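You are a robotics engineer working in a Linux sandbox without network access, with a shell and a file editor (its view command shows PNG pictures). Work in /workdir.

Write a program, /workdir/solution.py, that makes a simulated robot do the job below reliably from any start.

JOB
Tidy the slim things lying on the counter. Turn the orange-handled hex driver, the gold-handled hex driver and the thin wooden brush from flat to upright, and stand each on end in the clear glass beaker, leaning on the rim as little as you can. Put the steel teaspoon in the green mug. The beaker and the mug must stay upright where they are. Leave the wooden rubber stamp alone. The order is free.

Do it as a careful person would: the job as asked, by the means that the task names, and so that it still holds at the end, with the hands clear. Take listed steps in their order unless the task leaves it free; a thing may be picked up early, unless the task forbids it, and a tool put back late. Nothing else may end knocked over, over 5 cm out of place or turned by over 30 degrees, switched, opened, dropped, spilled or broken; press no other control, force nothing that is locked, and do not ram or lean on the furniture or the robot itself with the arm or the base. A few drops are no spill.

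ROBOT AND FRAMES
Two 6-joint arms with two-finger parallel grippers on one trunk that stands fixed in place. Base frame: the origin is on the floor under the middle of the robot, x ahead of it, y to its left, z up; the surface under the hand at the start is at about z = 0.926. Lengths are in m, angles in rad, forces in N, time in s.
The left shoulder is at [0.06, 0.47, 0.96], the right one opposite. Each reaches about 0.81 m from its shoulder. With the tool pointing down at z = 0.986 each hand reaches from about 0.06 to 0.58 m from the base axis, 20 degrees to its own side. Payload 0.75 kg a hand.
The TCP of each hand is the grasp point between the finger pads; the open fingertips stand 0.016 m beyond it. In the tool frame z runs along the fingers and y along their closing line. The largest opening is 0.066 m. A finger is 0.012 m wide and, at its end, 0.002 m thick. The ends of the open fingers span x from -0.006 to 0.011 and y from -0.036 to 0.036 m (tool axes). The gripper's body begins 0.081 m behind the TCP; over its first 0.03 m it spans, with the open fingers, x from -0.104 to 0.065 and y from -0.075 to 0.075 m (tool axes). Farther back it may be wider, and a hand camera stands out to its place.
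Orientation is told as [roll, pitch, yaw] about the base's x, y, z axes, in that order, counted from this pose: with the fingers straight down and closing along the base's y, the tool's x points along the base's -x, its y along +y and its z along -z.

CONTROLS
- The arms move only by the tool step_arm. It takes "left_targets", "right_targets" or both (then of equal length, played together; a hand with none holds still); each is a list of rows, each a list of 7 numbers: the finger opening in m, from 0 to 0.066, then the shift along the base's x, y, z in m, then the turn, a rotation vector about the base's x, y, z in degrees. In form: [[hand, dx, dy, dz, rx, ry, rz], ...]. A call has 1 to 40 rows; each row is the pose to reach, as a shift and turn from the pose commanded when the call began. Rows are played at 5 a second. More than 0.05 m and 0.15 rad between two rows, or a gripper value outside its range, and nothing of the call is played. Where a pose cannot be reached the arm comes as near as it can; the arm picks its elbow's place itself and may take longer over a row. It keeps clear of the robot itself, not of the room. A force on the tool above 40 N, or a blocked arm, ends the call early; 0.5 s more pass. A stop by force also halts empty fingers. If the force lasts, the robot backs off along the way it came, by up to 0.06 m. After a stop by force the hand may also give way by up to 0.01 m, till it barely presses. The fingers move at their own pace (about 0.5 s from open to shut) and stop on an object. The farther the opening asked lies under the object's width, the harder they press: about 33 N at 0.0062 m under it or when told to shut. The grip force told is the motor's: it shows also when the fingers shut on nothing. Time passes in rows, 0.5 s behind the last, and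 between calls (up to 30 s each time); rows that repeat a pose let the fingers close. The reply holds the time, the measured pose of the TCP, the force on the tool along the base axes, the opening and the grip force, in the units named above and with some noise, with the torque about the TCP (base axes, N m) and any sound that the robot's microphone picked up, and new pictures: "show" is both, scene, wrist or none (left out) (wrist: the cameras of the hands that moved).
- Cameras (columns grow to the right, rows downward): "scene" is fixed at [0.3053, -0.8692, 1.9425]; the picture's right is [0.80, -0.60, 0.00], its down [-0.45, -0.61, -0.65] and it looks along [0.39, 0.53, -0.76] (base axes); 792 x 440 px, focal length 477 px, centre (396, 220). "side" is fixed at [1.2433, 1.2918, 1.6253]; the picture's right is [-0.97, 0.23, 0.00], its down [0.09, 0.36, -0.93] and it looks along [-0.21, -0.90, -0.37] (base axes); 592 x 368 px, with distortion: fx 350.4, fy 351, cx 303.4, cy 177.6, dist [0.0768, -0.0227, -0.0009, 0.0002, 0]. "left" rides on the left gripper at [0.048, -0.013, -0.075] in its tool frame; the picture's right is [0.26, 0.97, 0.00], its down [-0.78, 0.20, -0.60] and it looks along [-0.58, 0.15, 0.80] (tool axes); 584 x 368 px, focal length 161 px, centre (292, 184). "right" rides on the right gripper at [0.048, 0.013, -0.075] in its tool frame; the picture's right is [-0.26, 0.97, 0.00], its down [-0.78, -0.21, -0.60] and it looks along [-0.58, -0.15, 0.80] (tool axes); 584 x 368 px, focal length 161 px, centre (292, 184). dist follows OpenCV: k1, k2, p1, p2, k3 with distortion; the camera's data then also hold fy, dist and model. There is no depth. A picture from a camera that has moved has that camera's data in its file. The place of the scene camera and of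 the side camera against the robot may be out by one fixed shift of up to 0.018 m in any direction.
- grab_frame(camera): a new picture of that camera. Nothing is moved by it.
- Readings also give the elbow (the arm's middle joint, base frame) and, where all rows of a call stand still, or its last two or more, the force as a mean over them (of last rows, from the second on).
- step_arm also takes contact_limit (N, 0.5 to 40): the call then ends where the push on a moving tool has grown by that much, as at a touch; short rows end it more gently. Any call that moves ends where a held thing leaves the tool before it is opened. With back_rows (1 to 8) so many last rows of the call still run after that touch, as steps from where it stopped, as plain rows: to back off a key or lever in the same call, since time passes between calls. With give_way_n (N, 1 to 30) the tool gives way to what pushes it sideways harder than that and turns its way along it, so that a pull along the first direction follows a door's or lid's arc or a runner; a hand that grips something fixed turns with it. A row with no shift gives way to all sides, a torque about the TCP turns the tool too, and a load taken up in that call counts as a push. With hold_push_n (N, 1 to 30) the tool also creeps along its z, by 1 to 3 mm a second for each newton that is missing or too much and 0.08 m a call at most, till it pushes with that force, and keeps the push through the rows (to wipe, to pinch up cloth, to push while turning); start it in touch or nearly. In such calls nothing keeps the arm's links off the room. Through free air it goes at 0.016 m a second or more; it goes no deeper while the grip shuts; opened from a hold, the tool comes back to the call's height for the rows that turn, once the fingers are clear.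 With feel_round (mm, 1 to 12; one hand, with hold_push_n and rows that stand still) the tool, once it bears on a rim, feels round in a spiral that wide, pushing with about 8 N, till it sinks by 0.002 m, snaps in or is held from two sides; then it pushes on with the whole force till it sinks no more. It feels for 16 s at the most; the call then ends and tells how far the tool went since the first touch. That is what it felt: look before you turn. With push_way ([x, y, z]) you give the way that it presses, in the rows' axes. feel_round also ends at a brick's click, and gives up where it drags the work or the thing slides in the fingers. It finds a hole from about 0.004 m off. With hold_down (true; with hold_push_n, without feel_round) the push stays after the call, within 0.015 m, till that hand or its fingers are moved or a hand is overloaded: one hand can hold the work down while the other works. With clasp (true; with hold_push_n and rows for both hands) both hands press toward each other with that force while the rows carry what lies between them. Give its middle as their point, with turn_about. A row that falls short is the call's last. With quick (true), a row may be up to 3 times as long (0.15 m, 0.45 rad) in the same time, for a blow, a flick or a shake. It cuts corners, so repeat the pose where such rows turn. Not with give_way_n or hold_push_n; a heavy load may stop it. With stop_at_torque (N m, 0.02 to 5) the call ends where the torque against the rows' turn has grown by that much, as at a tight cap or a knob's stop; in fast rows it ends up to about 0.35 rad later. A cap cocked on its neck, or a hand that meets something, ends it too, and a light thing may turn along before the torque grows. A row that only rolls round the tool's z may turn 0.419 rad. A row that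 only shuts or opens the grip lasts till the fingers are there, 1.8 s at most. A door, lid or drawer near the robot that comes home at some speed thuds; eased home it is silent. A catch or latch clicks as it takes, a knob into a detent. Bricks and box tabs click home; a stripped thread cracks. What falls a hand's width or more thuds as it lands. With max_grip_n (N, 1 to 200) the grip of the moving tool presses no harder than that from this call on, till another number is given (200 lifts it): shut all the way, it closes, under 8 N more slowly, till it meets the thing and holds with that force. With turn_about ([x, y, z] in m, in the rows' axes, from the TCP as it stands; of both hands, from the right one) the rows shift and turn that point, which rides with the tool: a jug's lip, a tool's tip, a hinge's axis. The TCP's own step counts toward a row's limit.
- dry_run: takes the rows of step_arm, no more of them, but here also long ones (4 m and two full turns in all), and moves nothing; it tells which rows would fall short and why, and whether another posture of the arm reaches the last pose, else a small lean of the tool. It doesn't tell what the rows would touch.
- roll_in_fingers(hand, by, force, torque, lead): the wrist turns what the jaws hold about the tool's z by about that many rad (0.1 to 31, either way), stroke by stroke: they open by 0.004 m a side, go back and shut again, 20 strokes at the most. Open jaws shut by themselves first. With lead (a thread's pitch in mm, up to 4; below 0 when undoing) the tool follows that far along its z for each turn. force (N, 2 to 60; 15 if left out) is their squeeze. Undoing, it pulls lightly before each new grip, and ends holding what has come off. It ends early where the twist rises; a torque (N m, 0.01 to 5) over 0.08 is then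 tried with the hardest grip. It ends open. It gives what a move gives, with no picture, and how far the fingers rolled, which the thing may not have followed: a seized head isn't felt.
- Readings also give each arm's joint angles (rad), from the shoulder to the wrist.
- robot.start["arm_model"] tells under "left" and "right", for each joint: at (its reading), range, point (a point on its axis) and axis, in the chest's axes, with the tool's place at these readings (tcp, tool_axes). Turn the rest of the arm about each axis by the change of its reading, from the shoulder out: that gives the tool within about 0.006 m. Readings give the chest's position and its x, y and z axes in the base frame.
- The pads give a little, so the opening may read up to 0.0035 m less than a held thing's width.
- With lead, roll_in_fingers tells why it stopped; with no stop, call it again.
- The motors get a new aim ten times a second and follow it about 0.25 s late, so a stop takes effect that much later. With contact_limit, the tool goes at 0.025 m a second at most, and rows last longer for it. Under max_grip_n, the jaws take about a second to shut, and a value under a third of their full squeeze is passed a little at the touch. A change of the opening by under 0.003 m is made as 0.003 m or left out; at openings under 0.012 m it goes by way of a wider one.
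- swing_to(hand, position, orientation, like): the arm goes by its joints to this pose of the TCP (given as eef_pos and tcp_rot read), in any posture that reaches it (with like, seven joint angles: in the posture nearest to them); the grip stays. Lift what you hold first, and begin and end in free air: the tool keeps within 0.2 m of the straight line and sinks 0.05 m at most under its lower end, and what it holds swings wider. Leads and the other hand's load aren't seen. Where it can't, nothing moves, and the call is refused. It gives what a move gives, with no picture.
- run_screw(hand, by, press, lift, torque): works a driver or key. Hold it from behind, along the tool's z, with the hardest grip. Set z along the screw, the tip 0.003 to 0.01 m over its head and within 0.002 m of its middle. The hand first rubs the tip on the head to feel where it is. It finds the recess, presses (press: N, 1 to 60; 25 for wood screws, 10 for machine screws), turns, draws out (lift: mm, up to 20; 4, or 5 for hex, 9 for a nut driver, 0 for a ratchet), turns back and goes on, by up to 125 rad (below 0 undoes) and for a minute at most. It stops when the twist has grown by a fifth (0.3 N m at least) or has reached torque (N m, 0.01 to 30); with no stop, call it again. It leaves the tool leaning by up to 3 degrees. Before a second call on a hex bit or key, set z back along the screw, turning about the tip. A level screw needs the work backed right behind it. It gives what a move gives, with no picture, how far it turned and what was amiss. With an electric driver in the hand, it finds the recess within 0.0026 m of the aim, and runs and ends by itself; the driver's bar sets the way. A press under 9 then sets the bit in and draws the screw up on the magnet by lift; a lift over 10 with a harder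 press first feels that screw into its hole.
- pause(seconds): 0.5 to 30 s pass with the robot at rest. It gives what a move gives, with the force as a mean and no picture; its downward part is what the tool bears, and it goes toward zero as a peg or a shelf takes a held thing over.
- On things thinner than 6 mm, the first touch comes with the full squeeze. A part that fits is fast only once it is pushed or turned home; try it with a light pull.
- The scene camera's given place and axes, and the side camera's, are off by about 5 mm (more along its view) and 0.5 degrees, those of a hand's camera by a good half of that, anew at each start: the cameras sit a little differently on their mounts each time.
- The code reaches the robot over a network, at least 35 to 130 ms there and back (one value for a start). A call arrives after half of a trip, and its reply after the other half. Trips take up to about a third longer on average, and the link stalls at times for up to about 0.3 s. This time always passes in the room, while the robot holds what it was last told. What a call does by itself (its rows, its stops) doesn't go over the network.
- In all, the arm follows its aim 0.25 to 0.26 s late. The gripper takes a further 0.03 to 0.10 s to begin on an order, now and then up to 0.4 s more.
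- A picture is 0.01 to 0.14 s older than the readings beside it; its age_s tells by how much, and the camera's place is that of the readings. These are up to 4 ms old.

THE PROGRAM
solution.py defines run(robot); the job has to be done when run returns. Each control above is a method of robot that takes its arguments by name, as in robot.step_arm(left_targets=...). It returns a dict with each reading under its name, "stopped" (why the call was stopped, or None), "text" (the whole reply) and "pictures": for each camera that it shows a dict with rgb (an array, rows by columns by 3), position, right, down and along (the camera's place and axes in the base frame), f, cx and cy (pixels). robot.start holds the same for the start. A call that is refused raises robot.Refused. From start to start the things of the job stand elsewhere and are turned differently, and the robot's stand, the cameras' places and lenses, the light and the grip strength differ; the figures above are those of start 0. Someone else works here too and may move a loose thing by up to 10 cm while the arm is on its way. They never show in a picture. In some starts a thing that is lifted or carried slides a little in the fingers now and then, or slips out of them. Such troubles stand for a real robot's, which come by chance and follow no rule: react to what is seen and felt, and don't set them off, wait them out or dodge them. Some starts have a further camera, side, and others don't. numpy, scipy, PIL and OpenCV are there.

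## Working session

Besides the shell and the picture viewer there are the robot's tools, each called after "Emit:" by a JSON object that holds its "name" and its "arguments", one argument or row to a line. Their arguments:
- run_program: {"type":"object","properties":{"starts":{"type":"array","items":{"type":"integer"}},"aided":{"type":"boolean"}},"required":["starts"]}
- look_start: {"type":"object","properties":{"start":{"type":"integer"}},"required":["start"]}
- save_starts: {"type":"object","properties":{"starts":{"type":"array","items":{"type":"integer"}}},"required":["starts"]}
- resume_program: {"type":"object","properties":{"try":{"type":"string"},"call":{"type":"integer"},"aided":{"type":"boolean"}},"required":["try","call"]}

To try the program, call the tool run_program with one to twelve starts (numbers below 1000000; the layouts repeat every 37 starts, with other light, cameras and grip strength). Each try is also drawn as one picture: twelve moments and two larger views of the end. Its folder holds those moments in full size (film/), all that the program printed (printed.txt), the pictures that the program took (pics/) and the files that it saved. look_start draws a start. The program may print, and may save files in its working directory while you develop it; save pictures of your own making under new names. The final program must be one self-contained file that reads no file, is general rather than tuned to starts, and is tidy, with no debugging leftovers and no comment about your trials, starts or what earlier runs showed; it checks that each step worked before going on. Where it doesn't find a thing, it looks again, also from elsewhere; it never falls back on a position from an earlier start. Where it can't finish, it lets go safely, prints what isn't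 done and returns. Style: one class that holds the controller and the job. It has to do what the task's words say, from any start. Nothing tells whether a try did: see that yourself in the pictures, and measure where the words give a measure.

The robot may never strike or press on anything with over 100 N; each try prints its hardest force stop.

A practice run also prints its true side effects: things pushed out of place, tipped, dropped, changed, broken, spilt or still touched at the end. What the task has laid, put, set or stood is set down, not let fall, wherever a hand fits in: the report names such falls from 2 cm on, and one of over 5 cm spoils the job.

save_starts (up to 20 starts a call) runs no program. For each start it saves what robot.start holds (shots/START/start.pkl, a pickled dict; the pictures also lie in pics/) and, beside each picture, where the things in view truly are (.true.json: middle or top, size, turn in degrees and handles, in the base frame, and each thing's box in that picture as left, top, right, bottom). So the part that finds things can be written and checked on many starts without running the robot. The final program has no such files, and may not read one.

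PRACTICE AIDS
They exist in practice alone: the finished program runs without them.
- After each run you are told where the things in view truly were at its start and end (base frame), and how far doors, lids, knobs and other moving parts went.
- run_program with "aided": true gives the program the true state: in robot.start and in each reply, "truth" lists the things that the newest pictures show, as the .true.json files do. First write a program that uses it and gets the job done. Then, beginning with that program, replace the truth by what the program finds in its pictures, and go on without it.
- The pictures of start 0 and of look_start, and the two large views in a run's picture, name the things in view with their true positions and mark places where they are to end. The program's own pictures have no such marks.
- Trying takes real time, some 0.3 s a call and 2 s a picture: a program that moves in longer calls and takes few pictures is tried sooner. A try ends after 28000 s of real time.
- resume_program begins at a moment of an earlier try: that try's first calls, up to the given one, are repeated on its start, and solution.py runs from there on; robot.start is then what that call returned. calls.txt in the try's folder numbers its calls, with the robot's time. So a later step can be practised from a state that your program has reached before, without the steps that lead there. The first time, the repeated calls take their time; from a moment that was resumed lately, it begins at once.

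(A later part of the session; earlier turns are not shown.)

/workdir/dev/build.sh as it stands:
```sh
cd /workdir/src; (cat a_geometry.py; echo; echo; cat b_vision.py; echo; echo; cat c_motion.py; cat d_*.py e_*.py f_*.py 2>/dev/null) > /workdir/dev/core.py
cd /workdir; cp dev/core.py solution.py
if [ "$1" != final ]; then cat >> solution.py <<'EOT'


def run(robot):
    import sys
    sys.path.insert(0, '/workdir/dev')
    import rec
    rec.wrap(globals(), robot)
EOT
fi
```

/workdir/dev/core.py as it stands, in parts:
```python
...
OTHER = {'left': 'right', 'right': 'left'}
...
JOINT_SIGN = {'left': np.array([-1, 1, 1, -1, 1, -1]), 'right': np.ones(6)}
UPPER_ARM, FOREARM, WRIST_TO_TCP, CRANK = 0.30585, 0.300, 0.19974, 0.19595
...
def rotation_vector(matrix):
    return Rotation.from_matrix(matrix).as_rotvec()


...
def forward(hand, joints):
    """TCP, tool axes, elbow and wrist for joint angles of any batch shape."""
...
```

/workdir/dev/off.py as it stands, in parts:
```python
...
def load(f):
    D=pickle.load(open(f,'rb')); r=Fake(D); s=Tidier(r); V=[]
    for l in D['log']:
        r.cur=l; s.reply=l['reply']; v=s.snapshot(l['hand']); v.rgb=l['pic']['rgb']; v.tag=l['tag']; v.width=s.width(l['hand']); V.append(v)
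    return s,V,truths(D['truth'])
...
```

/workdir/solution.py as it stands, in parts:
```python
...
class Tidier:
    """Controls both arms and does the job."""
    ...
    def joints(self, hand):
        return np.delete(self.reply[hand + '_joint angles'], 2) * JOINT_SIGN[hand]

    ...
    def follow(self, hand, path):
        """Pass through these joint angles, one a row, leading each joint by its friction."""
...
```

```bash
cd /workdir; ls runs/014_start0 runs/014_start0/film; tail -5 runs/014_start0/calls.txt | cut -c1-600; cat runs/014_start0/printed.txt | head -20; cd dev; OMP_NUM_THREADS=1 python - <<'E'
import pickle,numpy as np
for n in ('014_start0','014_start6'):
    D=pickle.load(open(f'/workdir/runs/{n}/log.pkl','rb'))
    for c in D['calls'][-3:]:
        print(n,c[0],{k:(np.round(v,4).tolist() if 'targets' in k and len(v)<12 else len(v)) for k,v in c[1].items()})
        print(c[2]['text'][:900] if c[2] else c[3])
        print()
E
```

```text
runs/014_start0:
calls.txt
film
film.png
log.pkl
pics
printed.txt
solution.py
trace.txt

runs/014_start0/film:
00_0s.png
01_20s.png
02_31s.png
03_44s.png
04_62s.png
05_73s.png
06_88s.png
07_96s.png
08_112s.png
09_139s.png
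10_148s.png
11_157s.png
50 151.2 s grab_frame
51 152.9 s step_arm
52 153.8 s step_arm
53 154.8 s step_arm
54 156.8 s step_arm
orange driver: the left arm stopped: stopped in row 5 (left hand): the held thing left the tool; the commanded pose is now the measured one
Traceback (most recent call last):
  File "solution.py", line 1471, in work
    self.advance(thing)
    ~~~~~~~~~~~~^^^^^^^
  File "solution.py", line 1448, in advance
    self.pick(plan.hand, thing, plan.pinch)
    ~~~~~~~~~^^^^^^^^^^^^^^^^^^^^^^^^^^^^^^
  File "solution.py", line 1344, in pick
    self.glide(hand, self.tool(hand)[0] + 0.03 * Z - 0.025 * tool[:3, 2])
    ~~~~~~~~~~^^^^^^^^^^^^^^^^^^^^^^^^^^^^^^^^^^^^^^^^^^^^^^^^^^^^^^^^^^^
  File "/workdir/dev/rec.py", line 23, in glide
    T.glide(s,hand,tcp,axes,**k); p,R=s.tool(hand)
    ~~~~~~~^^^^^^^^^^^^^^^^^^^^^
  File "solution.py", line 775, in glide
    self.follow(hand, path)
    ~~~~~~~~~~~^^^^^^^^^^^^
  File "solution.py", line 751, in follow
    self.send(hand, commands[1:] + commands[-1:])
    ~~~~~~~~~^^^^^^^^^^^^^^^^^^^^^^^^^^^^^^^^^^^^
014_start0 step_arm {'left_targets': [[0.0134, 0.0007, -0.0024, 0.0021, -0.3406, 0.1681, 0.21], [0.0134, 0.0007, -0.0024, 0.0021, -0.3406, 0.1681, 0.21]]}
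time: 153.8
left_eef_pos: [0.5247, 0.1492, 0.9487]
left_tcp_rot: [0.335, 0.133, -2.583]
left_wrist_force: [-18.4, 15.4, -0.1]
left_ft_torque: [-0.04, -0.29, -0.05]
left_grip_width: 0.0133
left_grip_force: 0.7
left_joint angles: [0.599, 0.515, 0.0, 1.244, 0.021, 1.023, -2.016]
left_elbow: [0.225, 0.3578, 1.192]
right_eef_pos: [0.3373, -0.4701, 1.2175]
right_tcp_rot: [-0.002, -0.548, -0.002]
right_wrist_force: [3.4, -0.2, 2.1]
right_ft_torque: [0.03, 0.05, -0.01]
right_grip_width: 0.0659
right_grip_force: 0.0
right_joint angles: [0.003, -0.508, 0.0, 1.604, -0.003, 1.497, 0.003]
right_elbow: [-0.0341, -0.4701, 1.2508]
left joints allow a turn about the tool's z of: [1.047, -5.061]
chest position: [-0.0, -0.0, 0.96]
chest axes: [[1.0, 0.0, 0.0001], [0.0, 1.0, 0.0], [-0.0001, 0.0, 1.0]]

014_start0 step_arm {'left_targets': [[0.0, 0.0, 0.0, 0.0, 0.0, 0.0, 0.0], [0.0, 0.0, 0.0, 0.0, 0.0, 0.0, 0.0]]}
time: 154.8
left_eef_pos: [0.5244, 0.1485, 0.9479]
left_tcp_rot: [0.335, 0.131, -2.583]
left_wrist_force: [-16.0, 11.6, -0.4]
left_mean force: [-16.36, 12.08, 0.14]
left_ft_torque: [0.09, -0.25, 0.0]
left_grip_width: 0.0025
left_grip_force: 32.6
left_joint angles: [0.599, 0.517, 0.0, 1.243, 0.023, 1.023, -2.016]
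left_elbow: [0.2251, 0.357, 1.191]
right_eef_pos: [0.3373, -0.4701, 1.2175]
right_tcp_rot: [-0.002, -0.548, -0.002]
right_wrist_force: [3.9, -0.2, 1.8]
right_mean force: [3.61, 0.06, 1.71]
right_ft_torque: [0.08, 0.07, 0.01]
right_grip_width: 0.0659
right_grip_force: 0.1
right_joint angles: [0.003, -0.508, 0.0, 1.604, -0.003, 1.497, 0.003]
right_elbow: [-0.0341, -0.4701, 1.2508]
left joints allow a turn about the tool's z of: [1.047, -5.061]
chest position: [0.0001, -0.0, 0.96]
chest axes: [[1.0, 0.0, 0.0001], [0.0, 1.0, 0.0], [-0.0001, 0.0, 1.0]]

014_start0 step_arm {'left_targets': [[0.0, -0.0012, 0.0009, 0.0348, -1.7009, -2.4671, 0.0003], [0.0, -0.0022, 0.0016, 0.0414, -1.6978, -2.4591, -0.0049], [0.0, -0.0032, 0.0023, 0.0481, -1.6944, -2.4519, -0.0115], [0.0, -0.0037, 0.0037, 0.0547, -1.49, -2.5836, -0.0381], [0.0, -0.0027, 0.0074, 0.0613, -1.4783, -2.5822, 0.3286], [0.0, -0.0037, 0.0081, 0.068, -1.4753, -2.5763, 0.3264], [0.0, -0.0047, 0.0089, 0.0746, -1.4724, -2.5709, 0.3242], [0.0, -0.0057, 0.0096, 0.0813, -1.4699, -2.566, 0.3219], [0.0, -0.0057, 0.0096, 0.0813, -1.4699, -2.566, 0.3219]]}
time: 156.8
left_eef_pos: [0.5213, 0.1501, 0.9779]
left_tcp_rot: [0.335, 0.129, -2.583]
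left_wrist_force: [4.3, -3.3, 1.9]
left_ft_torque: [0.07, 0.13, -0.03]
left_grip_width: 0.0
left_grip_force: 23.9
left_joint angles: [0.599, 0.487, 0.0, 1.19, 0.023, 1.105, -2.014]
left_elbow: [0.219, 0.361, 1.1968]
right_eef_pos: [0.3372, -0.47, 1.2177]
right_tcp_rot: [-0.002, -0.548, -0.002]
right_wrist_force: [-2.2, 1.6, -4.2]
right_ft_torque: [-0.12, -0.09, -0.05]
right_grip_width: 0.0659
right_grip_force: 0.1
right_joint angles: [0.003, -0.508, 0.0, 1.604, -0.003, 1.497, 0.003]
right_elbow: [-0.0341, -0.4701, 1.2508]
left joints allow a turn about the tool's z of: [1.047, -5.061]
chest position: [0.0001, -0.0, 0.96]
chest axes: [[1.0, 0.0, 0.0], [0.0, 1.0, 0.0], [0.0, 0.0, 1.0]]
stopped in row 5 (left hand): the held thing left the tool; the commanded pose is now the measured one

014_start6 step_arm {'left_targets': [[0.0, 0.0, 0.0, 0.0, 0.0, 0.0, 0.0], [0.0, 0.0, 0.0, 0.0, 0.0, 0.0, 0.0]]}
time: 236.6
left_eef_pos: [0.5883, 0.2819, 0.944]
left_tcp_rot: [0.293, 0.089, -0.929]
left_wrist_force: [-0.3, 0.8, 7.3]
left_mean force: [-4.96, 1.56, 6.17]
left_ft_torque: [0.23, 0.4, 0.12]
left_grip_width: 0.0024
left_grip_force: 33.0
left_joint angles: [0.447, 0.738, 0.0, 0.855, -0.3, 1.491, -0.478]
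left_elbow: [0.2821, 0.3641, 1.1421]
right_eef_pos: [0.3342, -0.4721, 1.2171]
right_tcp_rot: [-0.005, -0.548, -0.002]
right_wrist_force: [3.3, 0.4, 1.5]
right_mean force: [2.42, -0.53, 1.06]
right_ft_torque: [-0.01, -0.01, 0.07]
right_grip_width: 0.066
right_grip_force: 0.1
right_joint angles: [-0.005, -0.517, 0.0, 1.611, -0.003, 1.499, -0.003]
right_elbow: [-0.036, -0.4691, 1.2499]
left joints allow a turn about the tool's z of: [2.443, -3.491]
chest position: [-0.0, -0.0001, 0.9599]
chest axes: [[1.0, 0.0, 0.0001], [0.0, 1.0, 0.0], [-0.0001, 0.0, 1.0]]

014_start6 step_arm {'left_targets': [[0.0, -0.0002, -0.0015, 0.0381, -1.3257, -2.8473, -0.4366], [0.0, -0.0011, -0.002, 0.0449, -1.3287, -2.8473, -0.4201], [0.0, -0.0009, -0.0031, 0.026, -0.1909, -0.4871, -0.404], [0.0, -0.0015, -0.0038, 0.0328, -0.1904, -0.4895, -0.3863], [0.0, -0.0021, -0.0044, 0.0395, -0.1903, -0.492, -0.3679], [0.0, -0.0026, -0.0051, 0.0463, -0.1685, -0.5055, -0.3453], [0.0, -0.0032, -0.0057, 0.0531, -0.1694, -0.5085, -0.3245], [0.0, -0.0038, -0.0064, 0.0598, -0.1709, -0.5118, -0.3024], [0.0, -0.0038, -0.0064, 0.0598, -0.1709, -0.5118, -0.3024]]}
time: 239.1
left_eef_pos: [0.5851, 0.2769, 0.9978]
left_tcp_rot: [0.288, 0.089, -0.927]
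left_wrist_force: [-31.7, 15.9, -11.7]
left_ft_torque: [-0.18, -0.29, -0.05]
left_grip_width: 0.0024
left_grip_force: 33.0
left_joint angles: [0.457, 0.766, 0.0, 0.625, -0.298, 1.691, -0.527]
left_elbow: [0.285, 0.359, 1.1352]
right_eef_pos: [0.3341, -0.4721, 1.2172]
right_tcp_rot: [-0.005, -0.548, -0.002]
right_wrist_force: [1.9, 0.0, 0.6]
right_ft_torque: [0.02, -0.02, 0.0]
right_grip_width: 0.066
right_grip_force: 0.1
right_joint angles: [-0.005, -0.517, 0.0, 1.611, -0.003, 1.499, -0.003]
right_elbow: [-0.037, -0.469, 1.25]
left joints allow a turn about the tool's z of: [2.443, -3.491]
chest position: [0.0001, -0.0001, 0.9599]
chest axes: [[1.0, 0.0, 0.0], [0.0, 1.0, 0.0], [0.0, 0.0, 1.0]]

014_start6 step_arm {'left_targets': 28}
time: 240.4
left_eef_pos: [0.5818, 0.2648, 1.0012]
left_tcp_rot: [0.253, 0.052, -0.979]
left_wrist_force: [-24.7, 12.2, -9.4]
left_ft_torque: [-0.24, -0.16, -0.13]
left_grip_width: 0.0024
left_grip_force: 32.7
left_joint angles: [0.461, 0.749, 0.0, 0.639, -0.246, 1.67, -0.56]
left_elbow: [0.2822, 0.3601, 1.1389]
right_eef_pos: [0.3341, -0.4723, 1.2173]
right_tcp_rot: [-0.005, -0.548, -0.002]
right_wrist_force: [-2.4, -2.0, -4.6]
right_ft_torque: [0.12, -0.1, 0.08]
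right_grip_width: 0.066
right_grip_force: 0.0
right_joint angles: [-0.005, -0.517, 0.0, 1.611, -0.003, 1.499, -0.003]
right_elbow: [-0.037, -0.469, 1.25]
left joints allow a turn about the tool's z of: [2.443, -3.491]
chest position: [0.0001, -0.0001, 0.9599]
chest axes: [[1.0, 0.0, 0.0], [0.0, 1.0, 0.0], [0.0, 0.0, 1.0]]
stops so far: 1, the hardest at 40 N
stopped in row 4 (left hand): the force on the tool passed its limit a
```

```bash
cd /workdir/dev; OMP_NUM_THREADS=1 python - <<'E'
import pickle,numpy as np
D=pickle.load(open(f'/workdir/runs/014_start6/log.pkl','rb'))
c=D['calls'][-1]
print(np.round(c[1]['left_targets'][:8],4)); print(c[2]['text'][880:]); print([k for k in c[2].keys()])
D=pickle.load(open(f'/workdir/runs/014_start0/log.pkl','rb'))
for c in D['calls'][40:]:
    if c[2] and c[2].get('truth'):
        print(c[0],[ {k:v for k,v in t.items() if k in('name','middle','turn','turn_degrees')} for t in c[2]['truth'] if 'orange' in str(t)])
print(D['calls'][43][2]['truth'][0])
E
OMP_NUM_THREADS=1 python rp.py 014_start0 150 25 27 29
```

```text
[[ 0.00000e+00 -3.50000e-03 -3.60000e-03  2.05000e-02 -2.43360e+00
  -1.39880e+00 -1.38240e+00]
 [ 0.00000e+00 -5.90000e-03 -1.28000e-02  2.20000e-02 -4.58550e+00
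  -9.90300e-01 -3.64450e+00]
 [ 0.00000e+00 -9.80000e-03 -2.67000e-02  2.49000e-02 -7.84520e+00
  -4.93300e-01 -7.02520e+00]
 [ 0.00000e+00 -1.42000e-02 -4.08000e-02  2.87000e-02 -1.11431e+01
  -1.37000e-01 -1.03852e+01]
 [ 0.00000e+00 -1.90000e-02 -5.49000e-02  3.33000e-02 -1.44791e+01
   7.66000e-02 -1.37182e+01]
 [ 0.00000e+00 -2.43000e-02 -6.91000e-02  3.88000e-02 -1.78536e+01
   1.45300e-01 -1.70174e+01]
 [ 0.00000e+00 -2.99000e-02 -8.31000e-02  4.53000e-02 -2.12662e+01
   6.67000e-02 -2.02753e+01]
 [ 0.00000e+00 -3.60000e-02 -9.70000e-02  5.27000e-02 -2.47172e+01
  -1.61600e-01 -2.34844e+01]]
l passed its limit at 40 N (the readings are from after the stop); the commanded pose is now the measured one
['stopped', 'text', 'time', 'left_eef_pos', 'left_tcp_rot', 'left_wrist_force', 'left_ft_torque', 'left_grip_width', 'left_grip_force', 'left_joint angles', 'left_elbow', 'right_eef_pos', 'right_tcp_rot', 'right_wrist_force', 'right_ft_torque', 'right_grip_width', 'right_grip_force', 'right_joint angles', 'right_elbow', "left joints allow a turn about the tool's z of", 'chest position', 'chest axes', 'stops so far', 'stopped in row 4 (left hand)', 'truth', 'pictures']
step_arm []
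step_arm []
step_arm []
grab_frame []
step_arm []
step_arm []
grab_frame []
step_arm []
step_arm []
grab_frame []
step_arm []
step_arm []
step_arm []
step_arm []
{'name': 'hex driver', 'centre': [0.569, 0.173, 0.934], 'size': [0.019, 0.165, 0.016], 'yaw': 116.0, 'tilt': 0, 'foot_top_z': [0.926, 0.942]}
```

View /workdir/dev/a.png

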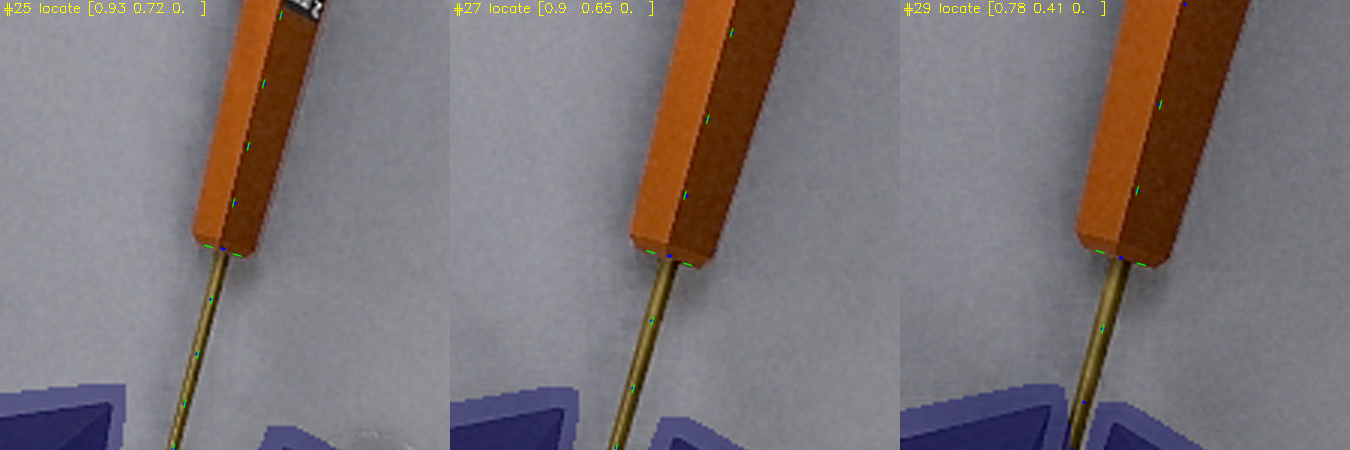

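```bash
cd /workdir/dev; cat > force.py <<'E'
import pickle,glob,numpy as np,sys
from core import *
np.set_printoptions(suppress=True,linewidth=200,precision=2)
rows=[]
for f in sorted(glob.glob('/workdir/runs/*/log.pkl')):
    try: D=pickle.load(open(f,'rb'))
    except Exception as e: continue
    if not isinstance(D,dict) or 'calls' not in D: continue
    for c in D['calls']:
        if c[0]=='step_arm' and c[2]:
            h='left' if 'left_targets' in c[1] else 'right'
            r=c[2]; q=np.delete(r[h+'_joint angles'],2)*JOINT_SIGN[h]
            rows.append((f.split('/')[3],h,q,np.array(r[h+'_wrist_force']),np.array(r[h+'_ft_torque']),r['stopped']))
pickle.dump(rows,open('force.pkl','wb'))
print(len(rows))
b=np.array([r[2][2] for r in rows]); F=np.array([np.linalg.norm(r[3]) for r in rows])
for lo in np.arange(0.4,2.6,0.1):
    m=(b>=lo)&(b<lo+.1)
    if m.any(): print('%.1f n=%d'%(lo,m.sum()),np.percentile(F[m],[50,90,100]))
for r in rows:
    if np.linalg.norm(r[3])>29: print(r[0],r[1],r[2],r[3],r[4],bool(r[5]))
E
OMP_NUM_THREADS=1 python force.py
```

```text
210
0.5 n=7 [30.9  34.7  36.26]
0.6 n=14 [31.87 36.94 38.41]
0.7 n=5 [30.37 33.46 35.12]
0.8 n=17 [22.84 32.88 35.83]
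0.9 n=15 [22.71 30.5  31.98]
1.0 n=18 [18.83 24.88 26.98]
1.1 n=11 [14.44 24.32 27.07]
1.2 n=21 [10.26 24.04 26.5 ]
1.3 n=12 [14.75 22.13 24.43]
1.4 n=8 [15.17 20.13 20.54]
1.5 n=23 [13.82 16.51 17.71]
1.6 n=32 [ 7.37 15.66 20.1 ]
1.7 n=13 [15.65 17.32 17.66]
1.8 n=5 [15.08 16.81 17.37]
1.9 n=9 [ 9.03 12.1  14.69]
013_start0 left [-0.94  0.33  0.85  0.47  1.35  2.77] [-13.5  20.3 -16.5] [-0.32 -0.11 -0.17] False
013_start0 left [-0.99  0.55  0.68  0.35  0.88 -2.06] [-14.5  24.8 -15. ] [ 0.   -0.09  0.  ] False
013_start0 left [-1.    0.57  0.65  0.34  0.84 -2.55] [-15.   24.2 -13.1] [0.3  0.22 0.11] False
013_start0 left [-0.31  0.58  0.55 -0.27  1.74 -0.15] [-26.5   9.2 -18.3] [-0.02 -0.36  0.07] False
014_start0 left [-0.38  0.44  0.64  0.08  1.7  -2.52] [-24.5   9.4 -19.3] [-0.02 -0.34 -0.02] False
014_start0 left [-0.36  0.47  0.57  0.07  1.75 -2.76] [-26.1   8.9 -19.3] [-0.01 -0.32 -0.02] False
014_start0 right [ 1.    0.52  0.58 -0.41  1.77  0.98] [-13.8 -22.4 -16.2] [ 0.31 -0.17  0.25] False
014_start0 right [0.44 0.62 0.6  0.71 1.73 1.85] [-25.2 -10.5 -12.9] [ 0.16 -0.31 -0.29] False
014_start6 right [0.56 0.3  0.79 0.07 1.23 2.08] [-19.9 -13.3 -18.7] [0.06 0.09 0.02] False
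014_start6 left [-0.73  0.53  0.64  0.04  1.32 -2.04] [-23.8  19.4 -17.1] [-0.09 -0.29  0.01] False
014_start6 left [-0.73  0.58  0.56  0.04  1.36 -2.4 ] [-24.7  20.3 -17.1] [-0.09 -0.23 -0.01] False
014_start6 right [ 0.83  0.49  0.74 -0.31  1.74 -2.43] [-17.3 -20.4 -15.6] [ 0.31 -0.17  0.11] False
014_start6 left [-0.78  0.64  0.93  0.42  1.33  1.39] [-19.8  21.4  -6.5] [-0.23 -0.04 -0.09] False
014_start6 left [-0.76  0.68  0.96  0.42  1.27  1.39] [-20.9  19.6  -5.3] [-0.27 -0.1  -0.15] False
014_start6 left [-0.75  0.7   0.97  0.42  1.22  1.38] [-24.2  19.1   2.3] [0.03 0.24 0.1 ] False
014_start6 left [-0.9   0.66  0.65  0.67  0.8  -0.72] [-19.5  26.2 -13.1] [-0.17 -0.15 -0.22] False
014_start6 left [-0.9   0.66  0.65  0.68  0.79 -0.74] [ 22.  -29.5  11. ] [0.15 0.31 0.15] False
014_start6 left [-0.9   0.61  0.92  0.83  0.64 -0.95] [ 19.1 -25.3   4.2] [0.21 0.07 0.27] False
014_start6 left [-0.47  0.72  0.72  0.3   1.65  0.53] [-30.1  14.8 -10.4] [-0.05 -0.31 -0.08] False
014_start6 left [-0.45  0.73  0.87  0.3   1.5   0.5 ] [ 32.4 -15.    3. ] [0.14 0.31 0.07] False
014_start6 left [-0.45  0.73  0.87  0.3   1.5   0.5 ] [ 28.2 -14.4   2.8] [0.27 0.2  0.12] False
014_start6 left [-0.47  0.73  0.7   0.3   1.66  0.53] [-30.3  16.4 -10.4] [-0.13 -0.25 -0.07] False
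014_start6 left [-0.45  0.72  0.87  0.3   1.49  0.51] [ 31.1 -14.6   3.3] [0.01 0.33 0.07] False
014_start6 left [-0.46  0.77  0.62  0.3   1.69  0.53] [-31.7  15.9 -11.7] [-0.18 -0.29 -0.05] False
014_start6 left [-0.46  0.75  0.64  0.25  1.67  0.56] [-24.7  12.2  -9.4] [-0.24 -0.16 -0.13] True
```

View /workdir/runs/014_start0/film/11_157s.png

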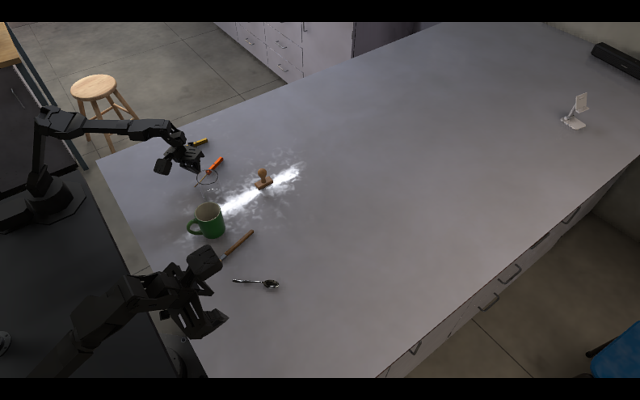

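```bash
cd /workdir/dev; cat > force2.py <<'E'
import pickle,numpy as np
from core import *
np.set_printoptions(suppress=True,linewidth=200,precision=2)
rows=pickle.load(open('force.pkl','rb'))
def jac(h,q):
    p,R=forward(h,q+1e-5*np.eye(7,6,-1))[:2]
    return np.c_[(p[1:]-p[0]),rotation_vector(R[1:]@R[0].T)].T/1e-5
for run in sorted({r[0] for r in rows}):
    R=[r for r in rows if r[0]==run]
    T=np.array([np.r_[jac(r[1],r[2]).T@np.r_[r[3],r[4]],np.sin(r[2][1]+CRANK),r[2][2],np.linalg.svd(jac(r[1],r[2]))[1][-1]] for r in R])
    print(run,len(R),np.percentile(T[:,:6],[5,95],axis=0).T.tolist().__repr__()[:0],np.percentile(T[:,:6],5,axis=0),np.percentile(T[:,:6],95,axis=0))
    if run=='014_start6':
        for r,t in sorted(zip(R,T),key=lambda x:x[0][2][2]):
            if r[1]=='left': print('  ',t[:6],'load %.2f q3 %.2f sv %.3f |F| %.0f'%(*t[6:],np.linalg.norm(r[3])))
E
OMP_NUM_THREADS=1 python force2.py
```

```text
013_start0 103  [-1.93 -3.82 -5.04 -0.66 -3.29 -0.09] [2.5  4.85 6.41 0.62 5.04 0.09]
014_start0 35  [-1.43 -2.58 -4.67 -0.4  -2.86 -0.1 ] [1.7  3.73 6.64 0.43 5.65 0.08]
014_start6 72  [-2.24 -3.85 -6.28 -0.53 -5.37 -0.1 ] [2.21 4.3  7.77 0.6  6.57 0.08]
   [-0.51  4.23  7.56 -0.18  6.92  0.05] load 0.70 q3 0.56 sv 0.044 |F| 36
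   [-2.45 -0.79  2.03 -0.03  3.03  0.04] load 0.80 q3 0.61 sv 0.046 |F| 21
   [ 2.17  4.83  8.1  -0.29  6.88 -0.05] load 0.82 q3 0.62 sv 0.052 |F| 37
   [ 1.17  3.88  6.49 -0.38  5.38  0.05] load 0.81 q3 0.64 sv 0.053 |F| 29
   [-0.65  4.28  7.82 -0.2   6.66  0.06] load 0.66 q3 0.64 sv 0.053 |F| 35
   [-3.82  0.47 -4.39 -0.13 -5.3  -0.04] load 0.75 q3 0.65 sv 0.051 |F| 38
   [ 3.32  2.    5.54 -0.31  5.24 -0.01] load 0.75 q3 0.65 sv 0.051 |F| 35
   [1.2  0.58 2.02 0.3  2.04 0.04] load 0.80 q3 0.69 sv 0.060 |F| 10
   [ 2.38  4.25  8.01 -0.18  6.68 -0.02] load 0.80 q3 0.70 sv 0.060 |F| 36
   [ 1.56  4.32  8.   -0.38  6.49 -0.01] load 0.80 q3 0.72 sv 0.063 |F| 35
   [ 2.26  2.19  5.26 -0.03  4.67 -0.01] load 0.79 q3 0.73 sv 0.064 |F| 25
   [-0.67 -4.33 -3.58  0.47 -1.18  0.06] load 0.79 q3 0.81 sv 0.073 |F| 11
   [-1.16 -3.93 -3.29  0.23 -1.11  0.03] load 0.79 q3 0.81 sv 0.073 |F| 10
   [ 0.11 -3.49 -3.08  0.43 -1.09  0.05] load 0.79 q3 0.83 sv 0.075 |F| 10
   [-1.44 -0.8  -5.37 -0.03 -5.45 -0.01] load 0.79 q3 0.84 sv 0.076 |F| 26
   [-0.68 -3.8  -3.3   0.19 -1.13  0.01] load 0.80 q3 0.85 sv 0.078 |F| 10
   [ 1.17  6.37  4.25 -0.5   0.85 -0.02] load 0.76 q3 0.85 sv 0.078 |F| 12
   [ 0.15 -1.45  2.62 -0.27  3.82  0.07] load 0.80 q3 0.85 sv 0.078 |F| 18
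   [ 0.49 -3.6  -1.69  0.57  0.52  0.02] load 0.80 q3 0.85 sv 0.078 |F| 7
   [ 0.23 -0.14  1.83 -0.01  1.92 -0.02] load 0.80 q3 0.86 sv 0.079 |F| 10
   [ 0.59  1.01  4.96 -0.3   4.69  0.06] load 0.80 q3 0.86 sv 0.079 |F| 23
   [-1.69 -1.83 -7.68  0.33 -6.8   0.03] load 0.80 q3 0.87 sv 0.080 |F| 36
   [-2.11 -1.67 -6.84  0.23 -6.02 -0.02] load 0.80 q3 0.87 sv 0.080 |F| 32
   [-1.74 -1.96 -7.54  0.17 -6.58  0.01] load 0.79 q3 0.87 sv 0.080 |F| 35
   [-0.82  4.68  1.22 -0.49 -0.78 -0.07] load 0.72 q3 0.91 sv 0.072 |F| 13
   [-2.99  2.14 -3.64  0.28 -3.83  0.05] load 0.72 q3 0.92 sv 0.072 |F| 32
   [ 2.06  0.5   3.19 -0.2   3.21  0.02] load 0.51 q3 0.92 sv 0.086 |F| 16
   [ 2.97  2.7   7.19 -0.4   5.75 -0.03] load 0.74 q3 0.93 sv 0.086 |F| 30
   [ 1.99  2.8   7.2  -0.7   5.47  0.  ] load 0.76 q3 0.96 sv 0.089 |F| 29
   [ 0.1  -3.46 -2.48  0.63 -0.47  0.05] load 0.76 q3 0.96 sv 0.089 |F| 7
   [-1.03 -3.44 -3.19  0.37 -1.21  0.04] load 0.78 q3 0.96 sv 0.090 |F| 9
   [ 0.27 -0.83  4.05 -0.29  4.52  0.04] load 0.78 q3 0.96 sv 0.090 |F| 23
   [ 1.04 -0.71  5.71 -0.62  5.97 -0.05] load 0.78 q3 0.97 sv 0.090 |F| 31
   [-1.54  0.36 -4.63  0.18 -4.57  0.01] load 0.78 q3 0.97 sv 0.091 |F| 25
   [ 0.66 -2.21  1.81 -0.06  3.   -0.01] load 0.78 q3 0.97 sv 0.091 |F| 16
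   [-0.13 -4.32 -3.94  0.65 -0.97 -0.06] load 0.72 q3 1.05 sv 0.075 |F| 10
   [ 0.65 -1.3  -5.44  0.05 -4.31  0.04] load 0.32 q3 1.05 sv 0.100 |F| 22
   [-2.4   3.95 -1.61  0.13 -2.58  0.06] load 0.72 q3 1.07 sv 0.075 |F| 24
   [-0.4   0.09 -0.15 -0.16 -0.41 -0.12] load 0.72 q3 1.07 sv 0.074 |F| 1
   [ 1.71 -1.85  2.15 -0.13  1.92  0.06] load 0.72 q3 1.08 sv 0.074 |F| 20
   [ 0.39 -2.03 -6.87 -0.56 -4.96  0.06] load 0.29 q3 1.08 sv 0.103 |F| 27
   [-1.9  -3.92 -4.75  0.64 -1.82 -0.06] load 0.72 q3 1.08 sv 0.074 |F| 15
   [ 1.11  2.86  6.94 -0.31  4.84 -0.01] load 0.39 q3 1.16 sv 0.111 |F| 23
   [-0.44 -3.07 -2.81  0.41 -0.76 -0.09] load 0.52 q3 1.17 sv 0.096 |F| 7
   [-1.77  2.81 -3.17  0.32 -2.93 -0.1 ] load 0.60 q3 1.30 sv 0.088 |F| 24
   [-0.94  2.71 -1.07  0.03 -1.36 -0.06] load 0.60 q3 1.30 sv 0.088 |F| 14
   [-0.62 -0.71 -5.06 -0.5  -3.39 -0.05] load -0.30 q3 1.59 sv 0.118 |F| 17
   [ 0.34  0.59 -2.57  0.22 -1.84  0.02] load -0.30 q3 1.60 sv 0.119 |F| 11
   [-0.33 -0.71 -5.1  -0.32 -3.47 -0.02] load -0.30 q3 1.60 sv 0.118 |F| 16
   [ 0.41  0.94  0.43  0.25 -0.34  0.02] load -0.31 q3 1.60 sv 0.116 |F| 3
   [ 0.85 -0.42 -5.83 -0.38 -3.64  0.09] load 0.35 q3 1.66 sv 0.159 |F| 20
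   [ 0.53 -0.23 -5.   -0.39 -3.15  0.09] load 0.35 q3 1.66 sv 0.159 |F| 18
   [ 0.67  1.32  5.59 -0.    2.97 -0.08] load 0.11 q3 1.71 sv 0.144 |F| 17
   [ 1.21  1.13  5.04  0.14  2.65 -0.1 ] load 0.11 q3 1.71 sv 0.142 |F| 16
   [-0.23  1.07 -2.97 -0.04 -1.86  0.1 ] load 0.04 q3 1.86 sv 0.075 |F| 13
```

```bash
cd /workdir/dev; cat > force2.py <<'E'
import pickle,numpy as np
from core import *
np.set_printoptions(suppress=True,linewidth=200,precision=2)
rows=pickle.load(open('force.pkl','rb'))
def jac(h,q):
    w=forward(h,q+1e-5*np.eye(4,6,-1))[3]
    return (w[1:]-w[0]).T/1e-5
for run in sorted({r[0] for r in rows}):
  for h in OTHER:
    R=[r for r in rows if r[0]==run and r[1]==h]
    T=np.array([np.r_[jac(r[1],r[2]).T@r[3],np.sin(r[2][1]+CRANK),r[2][2],np.linalg.svd(jac(r[1],r[2]))[1][-1]] for r in R])
    print(run,h,len(R),np.percentile(T[:,:3],0,axis=0),np.percentile(T[:,:3],100,axis=0))
    if h=='left' and run!='014_start0':
        for r,t in sorted(zip(R,T),key=lambda x:x[0][2][2]):
            if np.linalg.norm(r[3])>20: print('  ',t[:3],'load %.2f q3 %.2f sv %.3f |F| %.0f'%(*t[3:],np.linalg.norm(r[3])))
E
OMP_NUM_THREADS=1 python force2.py
```

```text
013_start0 left 74 [-1.28 -6.83 -5.65] [1.49 4.64 3.16]
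   [ 0.37 -0.95  1.29] load 0.70 q3 0.55 sv 0.047 |F| 33
   [ 0.22 -2.69  0.8 ] load 0.69 q3 0.65 sv 0.062 |F| 31
   [ 0.68 -2.05  1.32] load 0.68 q3 0.68 sv 0.065 |F| 32
   [ 0.51 -2.09  1.82] load 0.50 q3 0.85 sv 0.087 |F| 29
   [ 0.43 -1.95  1.91] load 0.51 q3 0.89 sv 0.092 |F| 28
   [ 0.4  -1.98  1.6 ] load 0.46 q3 0.93 sv 0.097 |F| 24
   [-0.06 -1.62  2.45] load 0.43 q3 1.04 sv 0.111 |F| 26
   [ 0.52 -2.67  1.51] load 0.48 q3 1.08 sv 0.116 |F| 22
   [ 0.87 -1.9   2.35] load 0.63 q3 1.13 sv 0.122 |F| 24
   [-0.3   4.46 -1.34] load 0.63 q3 1.14 sv 0.123 |F| 27
   [-0.09 -2.55  1.87] load 0.60 q3 1.20 sv 0.129 |F| 22
   [-0.51  3.63 -2.02] load 0.63 q3 1.22 sv 0.133 |F| 27
   [ 1.36 -3.91  1.48] load 0.66 q3 1.23 sv 0.134 |F| 24
   [ 1.05 -6.83 -5.65] load 0.66 q3 1.24 sv 0.134 |F| 20
   [ 0.1   3.56 -1.71] load 0.41 q3 1.25 sv 0.135 |F| 24
   [ 0.43  3.4  -1.83] load 0.37 q3 1.33 sv 0.145 |F| 23
   [ 0.06  4.54 -1.54] load 0.67 q3 1.36 sv 0.148 |F| 24
   [-0.8   4.2  -1.31] load 0.62 q3 1.49 sv 0.162 |F| 21
013_start0 right 29 [-1.18 -4.96 -2.14] [0.98 4.   2.42]
014_start0 left 23 [-0.45 -4.37 -3.04] [1.16 3.59 2.62]
014_start0 right 12 [-0.46 -2.55 -1.91] [0.66 3.06 1.7 ]
014_start6 left 55 [-1.48 -6.22 -2.81] [0.93 5.55 3.43]
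   [-0.59 -2.7   0.64] load 0.70 q3 0.56 sv 0.049 |F| 36
   [-0.45 -3.03 -0.21] load 0.80 q3 0.61 sv 0.056 |F| 21
   [ 0.15 -1.72  1.55] load 0.82 q3 0.62 sv 0.058 |F| 37
   [-0.03 -1.33  1.27] load 0.81 q3 0.64 sv 0.060 |F| 29
   [-0.72 -2.38  1.15] load 0.66 q3 0.64 sv 0.060 |F| 35
   [-0.54  4.56 -0.3 ] load 0.75 q3 0.65 sv 0.061 |F| 38
   [ 0.49 -2.3   1.24] load 0.75 q3 0.65 sv 0.061 |F| 35
   [ 0.43 -2.13  1.63] load 0.80 q3 0.70 sv 0.067 |F| 36
   [-0.33 -1.87  1.81] load 0.80 q3 0.72 sv 0.070 |F| 35
   [ 0.9  -2.28  0.8 ] load 0.79 q3 0.73 sv 0.071 |F| 25
   [ 0.15  4.41 -0.15] load 0.79 q3 0.84 sv 0.085 |F| 26
   [-0.72 -3.5   0.45] load 0.80 q3 0.86 sv 0.089 |F| 23
   [ 0.32  4.67 -1.18] load 0.80 q3 0.87 sv 0.089 |F| 36
   [-0.38  4.1  -1.07] load 0.80 q3 0.87 sv 0.089 |F| 32
   [ 0.19  4.32 -1.25] load 0.79 q3 0.87 sv 0.090 |F| 35
   [-0.37  4.93 -0.84] load 0.72 q3 0.92 sv 0.095 |F| 32
   [ 0.71 -2.58  1.91] load 0.74 q3 0.93 sv 0.097 |F| 30
   [-0.09 -2.28  2.12] load 0.76 q3 0.96 sv 0.101 |F| 29
   [-1.48 -5.01 -0.12] load 0.78 q3 0.96 sv 0.102 |F| 23
   [-1.3  -6.22  0.2 ] load 0.78 q3 0.97 sv 0.102 |F| 31
   [ 0.28  4.56 -0.43] load 0.78 q3 0.97 sv 0.102 |F| 25
   [ 0.05  2.96 -1.18] load 0.32 q3 1.05 sv 0.112 |F| 22
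   [-0.24  5.37 -0.19] load 0.72 q3 1.07 sv 0.114 |F| 24
   [-0.57  2.76 -2.07] load 0.29 q3 1.08 sv 0.116 |F| 27
   [ 0.23 -1.88  2.2 ] load 0.39 q3 1.16 sv 0.125 |F| 23
   [ 0.59  4.72 -1.26] load 0.60 q3 1.30 sv 0.141 |F| 24
   [-0.14  3.12 -2.29] load 0.35 q3 1.66 sv 0.179 |F| 20
014_start6 right 17 [-0.54 -2.12 -2.14] [0.5  2.79 3.01]
```

```bash
cd /workdir; sh dev/build.sh final; python - <<'E'
s=open('/workdir/solution.py').read()
s+='''

def run(robot):
    s=Tidier(robot); s.surveyed=True; h='left'
    np.set_printoptions(precision=2,suppress=True)
    def go(path,tag):
        try:
            s.follow(h,path); print(tag,'ok',s.joints(h)[1:3],'%.0f'%np.linalg.norm(s.reply[h+'_wrist_force']))
        except RuntimeError as e:
            print(tag,'STOP',str(e)[21:40],s.joints(h)[1:3],'%.0f'%np.linalg.norm(s.reply[h+'_wrist_force']))
    def safe(q):
        for _ in range(6):
            a=s.joints(h); c=q.copy(); c[1]=min(a[1],q[1])-0.25; c[2]=a[2]-0.02; d=q.copy(); d[1]=c[1]+0.02
            try:
                s.follow(h,np.r_[np.linspace(a,c,10),np.linspace(c,d,10),np.linspace(d,q,10)]); return
            except RuntimeError as e: print('  safe stop',s.joints(h)[1:3])
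    for q2 in (0.6,0.8,1.0):
        out=np.array([0.8,q2,0.48,0,0.4,0]); inn=out+[0,-0.3,0.6,0,0,0]
        for n in (30,8):
            safe(out); go(np.linspace(out,inn,n),f'in {q2} {n}')
            safe(inn); go(np.linspace(inn,out,n),f'out {q2} {n}')
        safe(out)
        for k in range(5):
            a=s.joints(h); go(np.linspace(a,a+[0,-0.04,0.08,0,0,0],6),f' step {q2}')
'''
open('/workdir/solution.py','w').write(s)
E
```

```text
(no output)
```

Emit:
{"name": "run_program", "arguments": {
  "starts": [6,0],
  "aided": true
}}

```text
start 6: the program ran to its end; ended at 217 s after 87 calls; force stops 32, the hardest at 40 N; side effects: none; picture: runs/015_start6/film.png
truly, at the start (base frame, m): hex driver middle [0.58, 0.165, 0.934], turned 138.0 degrees; lab beaker middle [0.549, -0.005, 0.973], turned -99.0 degrees; phone stand middle [1.846, -0.341, 0.936], turned 135.0 degrees; hex driver middle [0.562, 0.324, 0.934], turned -148.0 degrees; lacquer brush middle [0.538, -0.176, 0.931], turned -169.0 degrees; teaspoon middle [0.584, -0.33, 0.933], turned -152.0 degrees; mug middle [0.673, -0.09, 0.973], turned -7.0 degrees
truly, at the end (base frame, m): hex driver middle [0.58, 0.165, 0.934], turned 138.0 degrees; lab beaker middle [0.549, -0.005, 0.973], turned -99.0 degrees; phone stand middle [1.846, -0.341, 0.936], turned 135.0 degrees; hex driver middle [0.562, 0.324, 0.934], turned -148.0 degrees; lacquer brush middle [0.538, -0.176, 0.931], turned -169.0 degrees; teaspoon middle [0.584, -0.33, 0.933], turned -152.0 degrees; mug middle [0.673, -0.09, 0.973], turned -7.0 degrees
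in 0.6 30 STOP  stopped in row 6 ( [0.56 0.54] 31
out 0.6 30 ok [0.6  0.47] 34
  safe stop [0.57 0.49]
in 0.6 8 ok [0.3  1.09] 30
out 0.6 8 ok [0.59 0.5 ] 35
 step 0.6 STOP  stopped in row 4 ( [0.59 0.51] 32
 step 0.6 STOP  stopped in row 4 ( [0.58 0.54] 10
 step 0.6 STOP  stopped in row 5 ( [0.56 0.57] 10
 step 0.6 STOP  stopped in row 5 ( [0.54 0.62] 28
 step 0.6 STOP  stopped in row 5 ( [0.52 0.66] 29
in 0.8 30 STOP  stopped in row 5 ( [0.77 0.54] 28
out 0.8 30 ok [0.81 0.47] 26
  safe stop [0.78 0.47]
  safe stop [0.76 0.49]
  safe stop [0.64 0.5 ]
in 0.8 8 STOP  stopped in row 3 ( [0.78 0.53] 37
  safe stop [0.76 0.54]
  safe stop [0.74 0.54]
  safe stop [0.71 0.55]
out 0.8 8 ok [0.81 0.45] 37
 step 0.8 STOP  stopped in row 4 ( [0.79 0.54] 2
 step 0.8 STOP  stopped in row 4 ( [0.77 0.57] 27
 step 0.8 STOP  stopped in row 5 ( [0.76 0.6 ] 33
 step 0.8 STOP  stopped in row 4 ( [0.74 0.64] 25
 step 0.8 STOP  stopped in row 4 ( [0.74 0.66] 15
in 1.0 30 STOP  stopped in row 4 ( [0.99 0.49] 33
  safe stop [0.69 0.48]
  safe stop [0.67 0.49]
out 1.0 30 ok [1.01 0.46] 37
  safe stop [0.99 0.47]
  safe stop [0.83 0.46]
in 1.0 8 STOP  stopped in row 4 ( [0.95 0.6 ] 38
  safe stop [0.84 0.61]
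out 1.0 8 ok [1.   0.47] 38
 step 1.0 STOP  stopped in row 5 ( [0.98 0.53] 8
 step 1.0 STOP  stopped in row 4 ( [0.97 0.56] 34
 step 1.0 STOP  stopped in row 3 ( [0.96 0.57] 32
 step 1.0 STOP  stopped in row 4 ( [0.96 0.59] 27
 step 1.0 STOP  stopped in row 4 ( [0.95 0.6 ] 7

start 0: the program ran to its end; ended at 198 s after 64 calls; force stops 17, the hardest at 40 N; side effects: none; picture: runs/015_start0/film.png
truly, at the start (base frame, m): hex driver middle [0.569, 0.173, 0.934], turned 116.0 degrees; lab beaker middle [0.531, 0.065, 0.973], turned 107.0 degrees; phone stand middle [1.922, -0.459, 0.936], turned 171.0 degrees; hex driver middle [0.559, 0.346, 0.934], turned 87.0 degrees; lacquer brush middle [0.488, -0.171, 0.931], turned -165.0 degrees; teaspoon middle [0.476, -0.318, 0.933], turned -44.0 degrees; mug middle [0.447, -0.069, 0.973], turned 177.0 degrees
truly, at the end (base frame, m): hex driver middle [0.569, 0.173, 0.934], turned 116.0 degrees; lab beaker middle [0.531, 0.065, 0.973], turned 107.0 degrees; phone stand middle [1.922, -0.459, 0.936], turned 171.0 degrees; hex driver middle [0.559, 0.346, 0.934], turned 87.0 degrees; lacquer brush middle [0.488, -0.171, 0.931], turned -165.0 degrees; teaspoon middle [0.476, -0.318, 0.933], turned -44.0 degrees; mug middle [0.447, -0.069, 0.973], turned 177.0 degrees
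in 0.6 30 ok [0.3  1.09] 25
out 0.6 30 ok [0.61 0.47] 34
in 0.6 8 ok [0.3  1.08] 28
out 0.6 8 ok [0.59 0.49] 34
 step 0.6 ok [0.57 0.56] 26
 step 0.6 ok [0.53 0.64] 36
 step 0.6 ok [0.49 0.73] 37
 step 0.6 ok [0.45 0.8 ] 32
 step 0.6 ok [0.41 0.87] 30
in 0.8 30 STOP  stopped in row 5 ( [0.77 0.53] 35
out 0.8 30 ok [0.81 0.46] 35
in 0.8 8 STOP  stopped in row 4 ( [0.75 0.58] 36
  safe stop [0.73 0.58]
out 0.8 8 ok [0.82 0.45] 34
 step 0.8 STOP  stopped in row 5 ( [0.79 0.53] 32
 step 0.8 STOP  stopped in row 4 ( [0.78 0.56] 10
 step 0.8 STOP  stopped in row 5 ( [0.75 0.59] 37
 step 0.8 STOP  stopped in row 4 ( [0.74 0.61] 32
 step 0.8 STOP  stopped in row 4 ( [0.73 0.63] 31
in 1.0 30 STOP  stopped in row 5 ( [0.98 0.52] 33
  safe stop [0.96 0.53]
out 1.0 30 ok [1.   0.49] 37
  safe stop [0.97 0.5 ]
  safe stop [0.96 0.49]
in 1.0 8 ok [0.7  1.08] 30
out 1.0 8 ok [0.99 0.5 ] 37
 step 1.0 STOP  stopped in row 4 ( [0.98 0.52] 35
 step 1.0 STOP  stopped in row 3 ( [0.98 0.53] 28
 step 1.0 STOP  stopped in row 4 ( [0.96 0.55] 37
 step 1.0 STOP  stopped in row 4 ( [0.95 0.58] 32
 step 1.0 STOP  stopped in row 5 ( [0.93 0.61] 32
```

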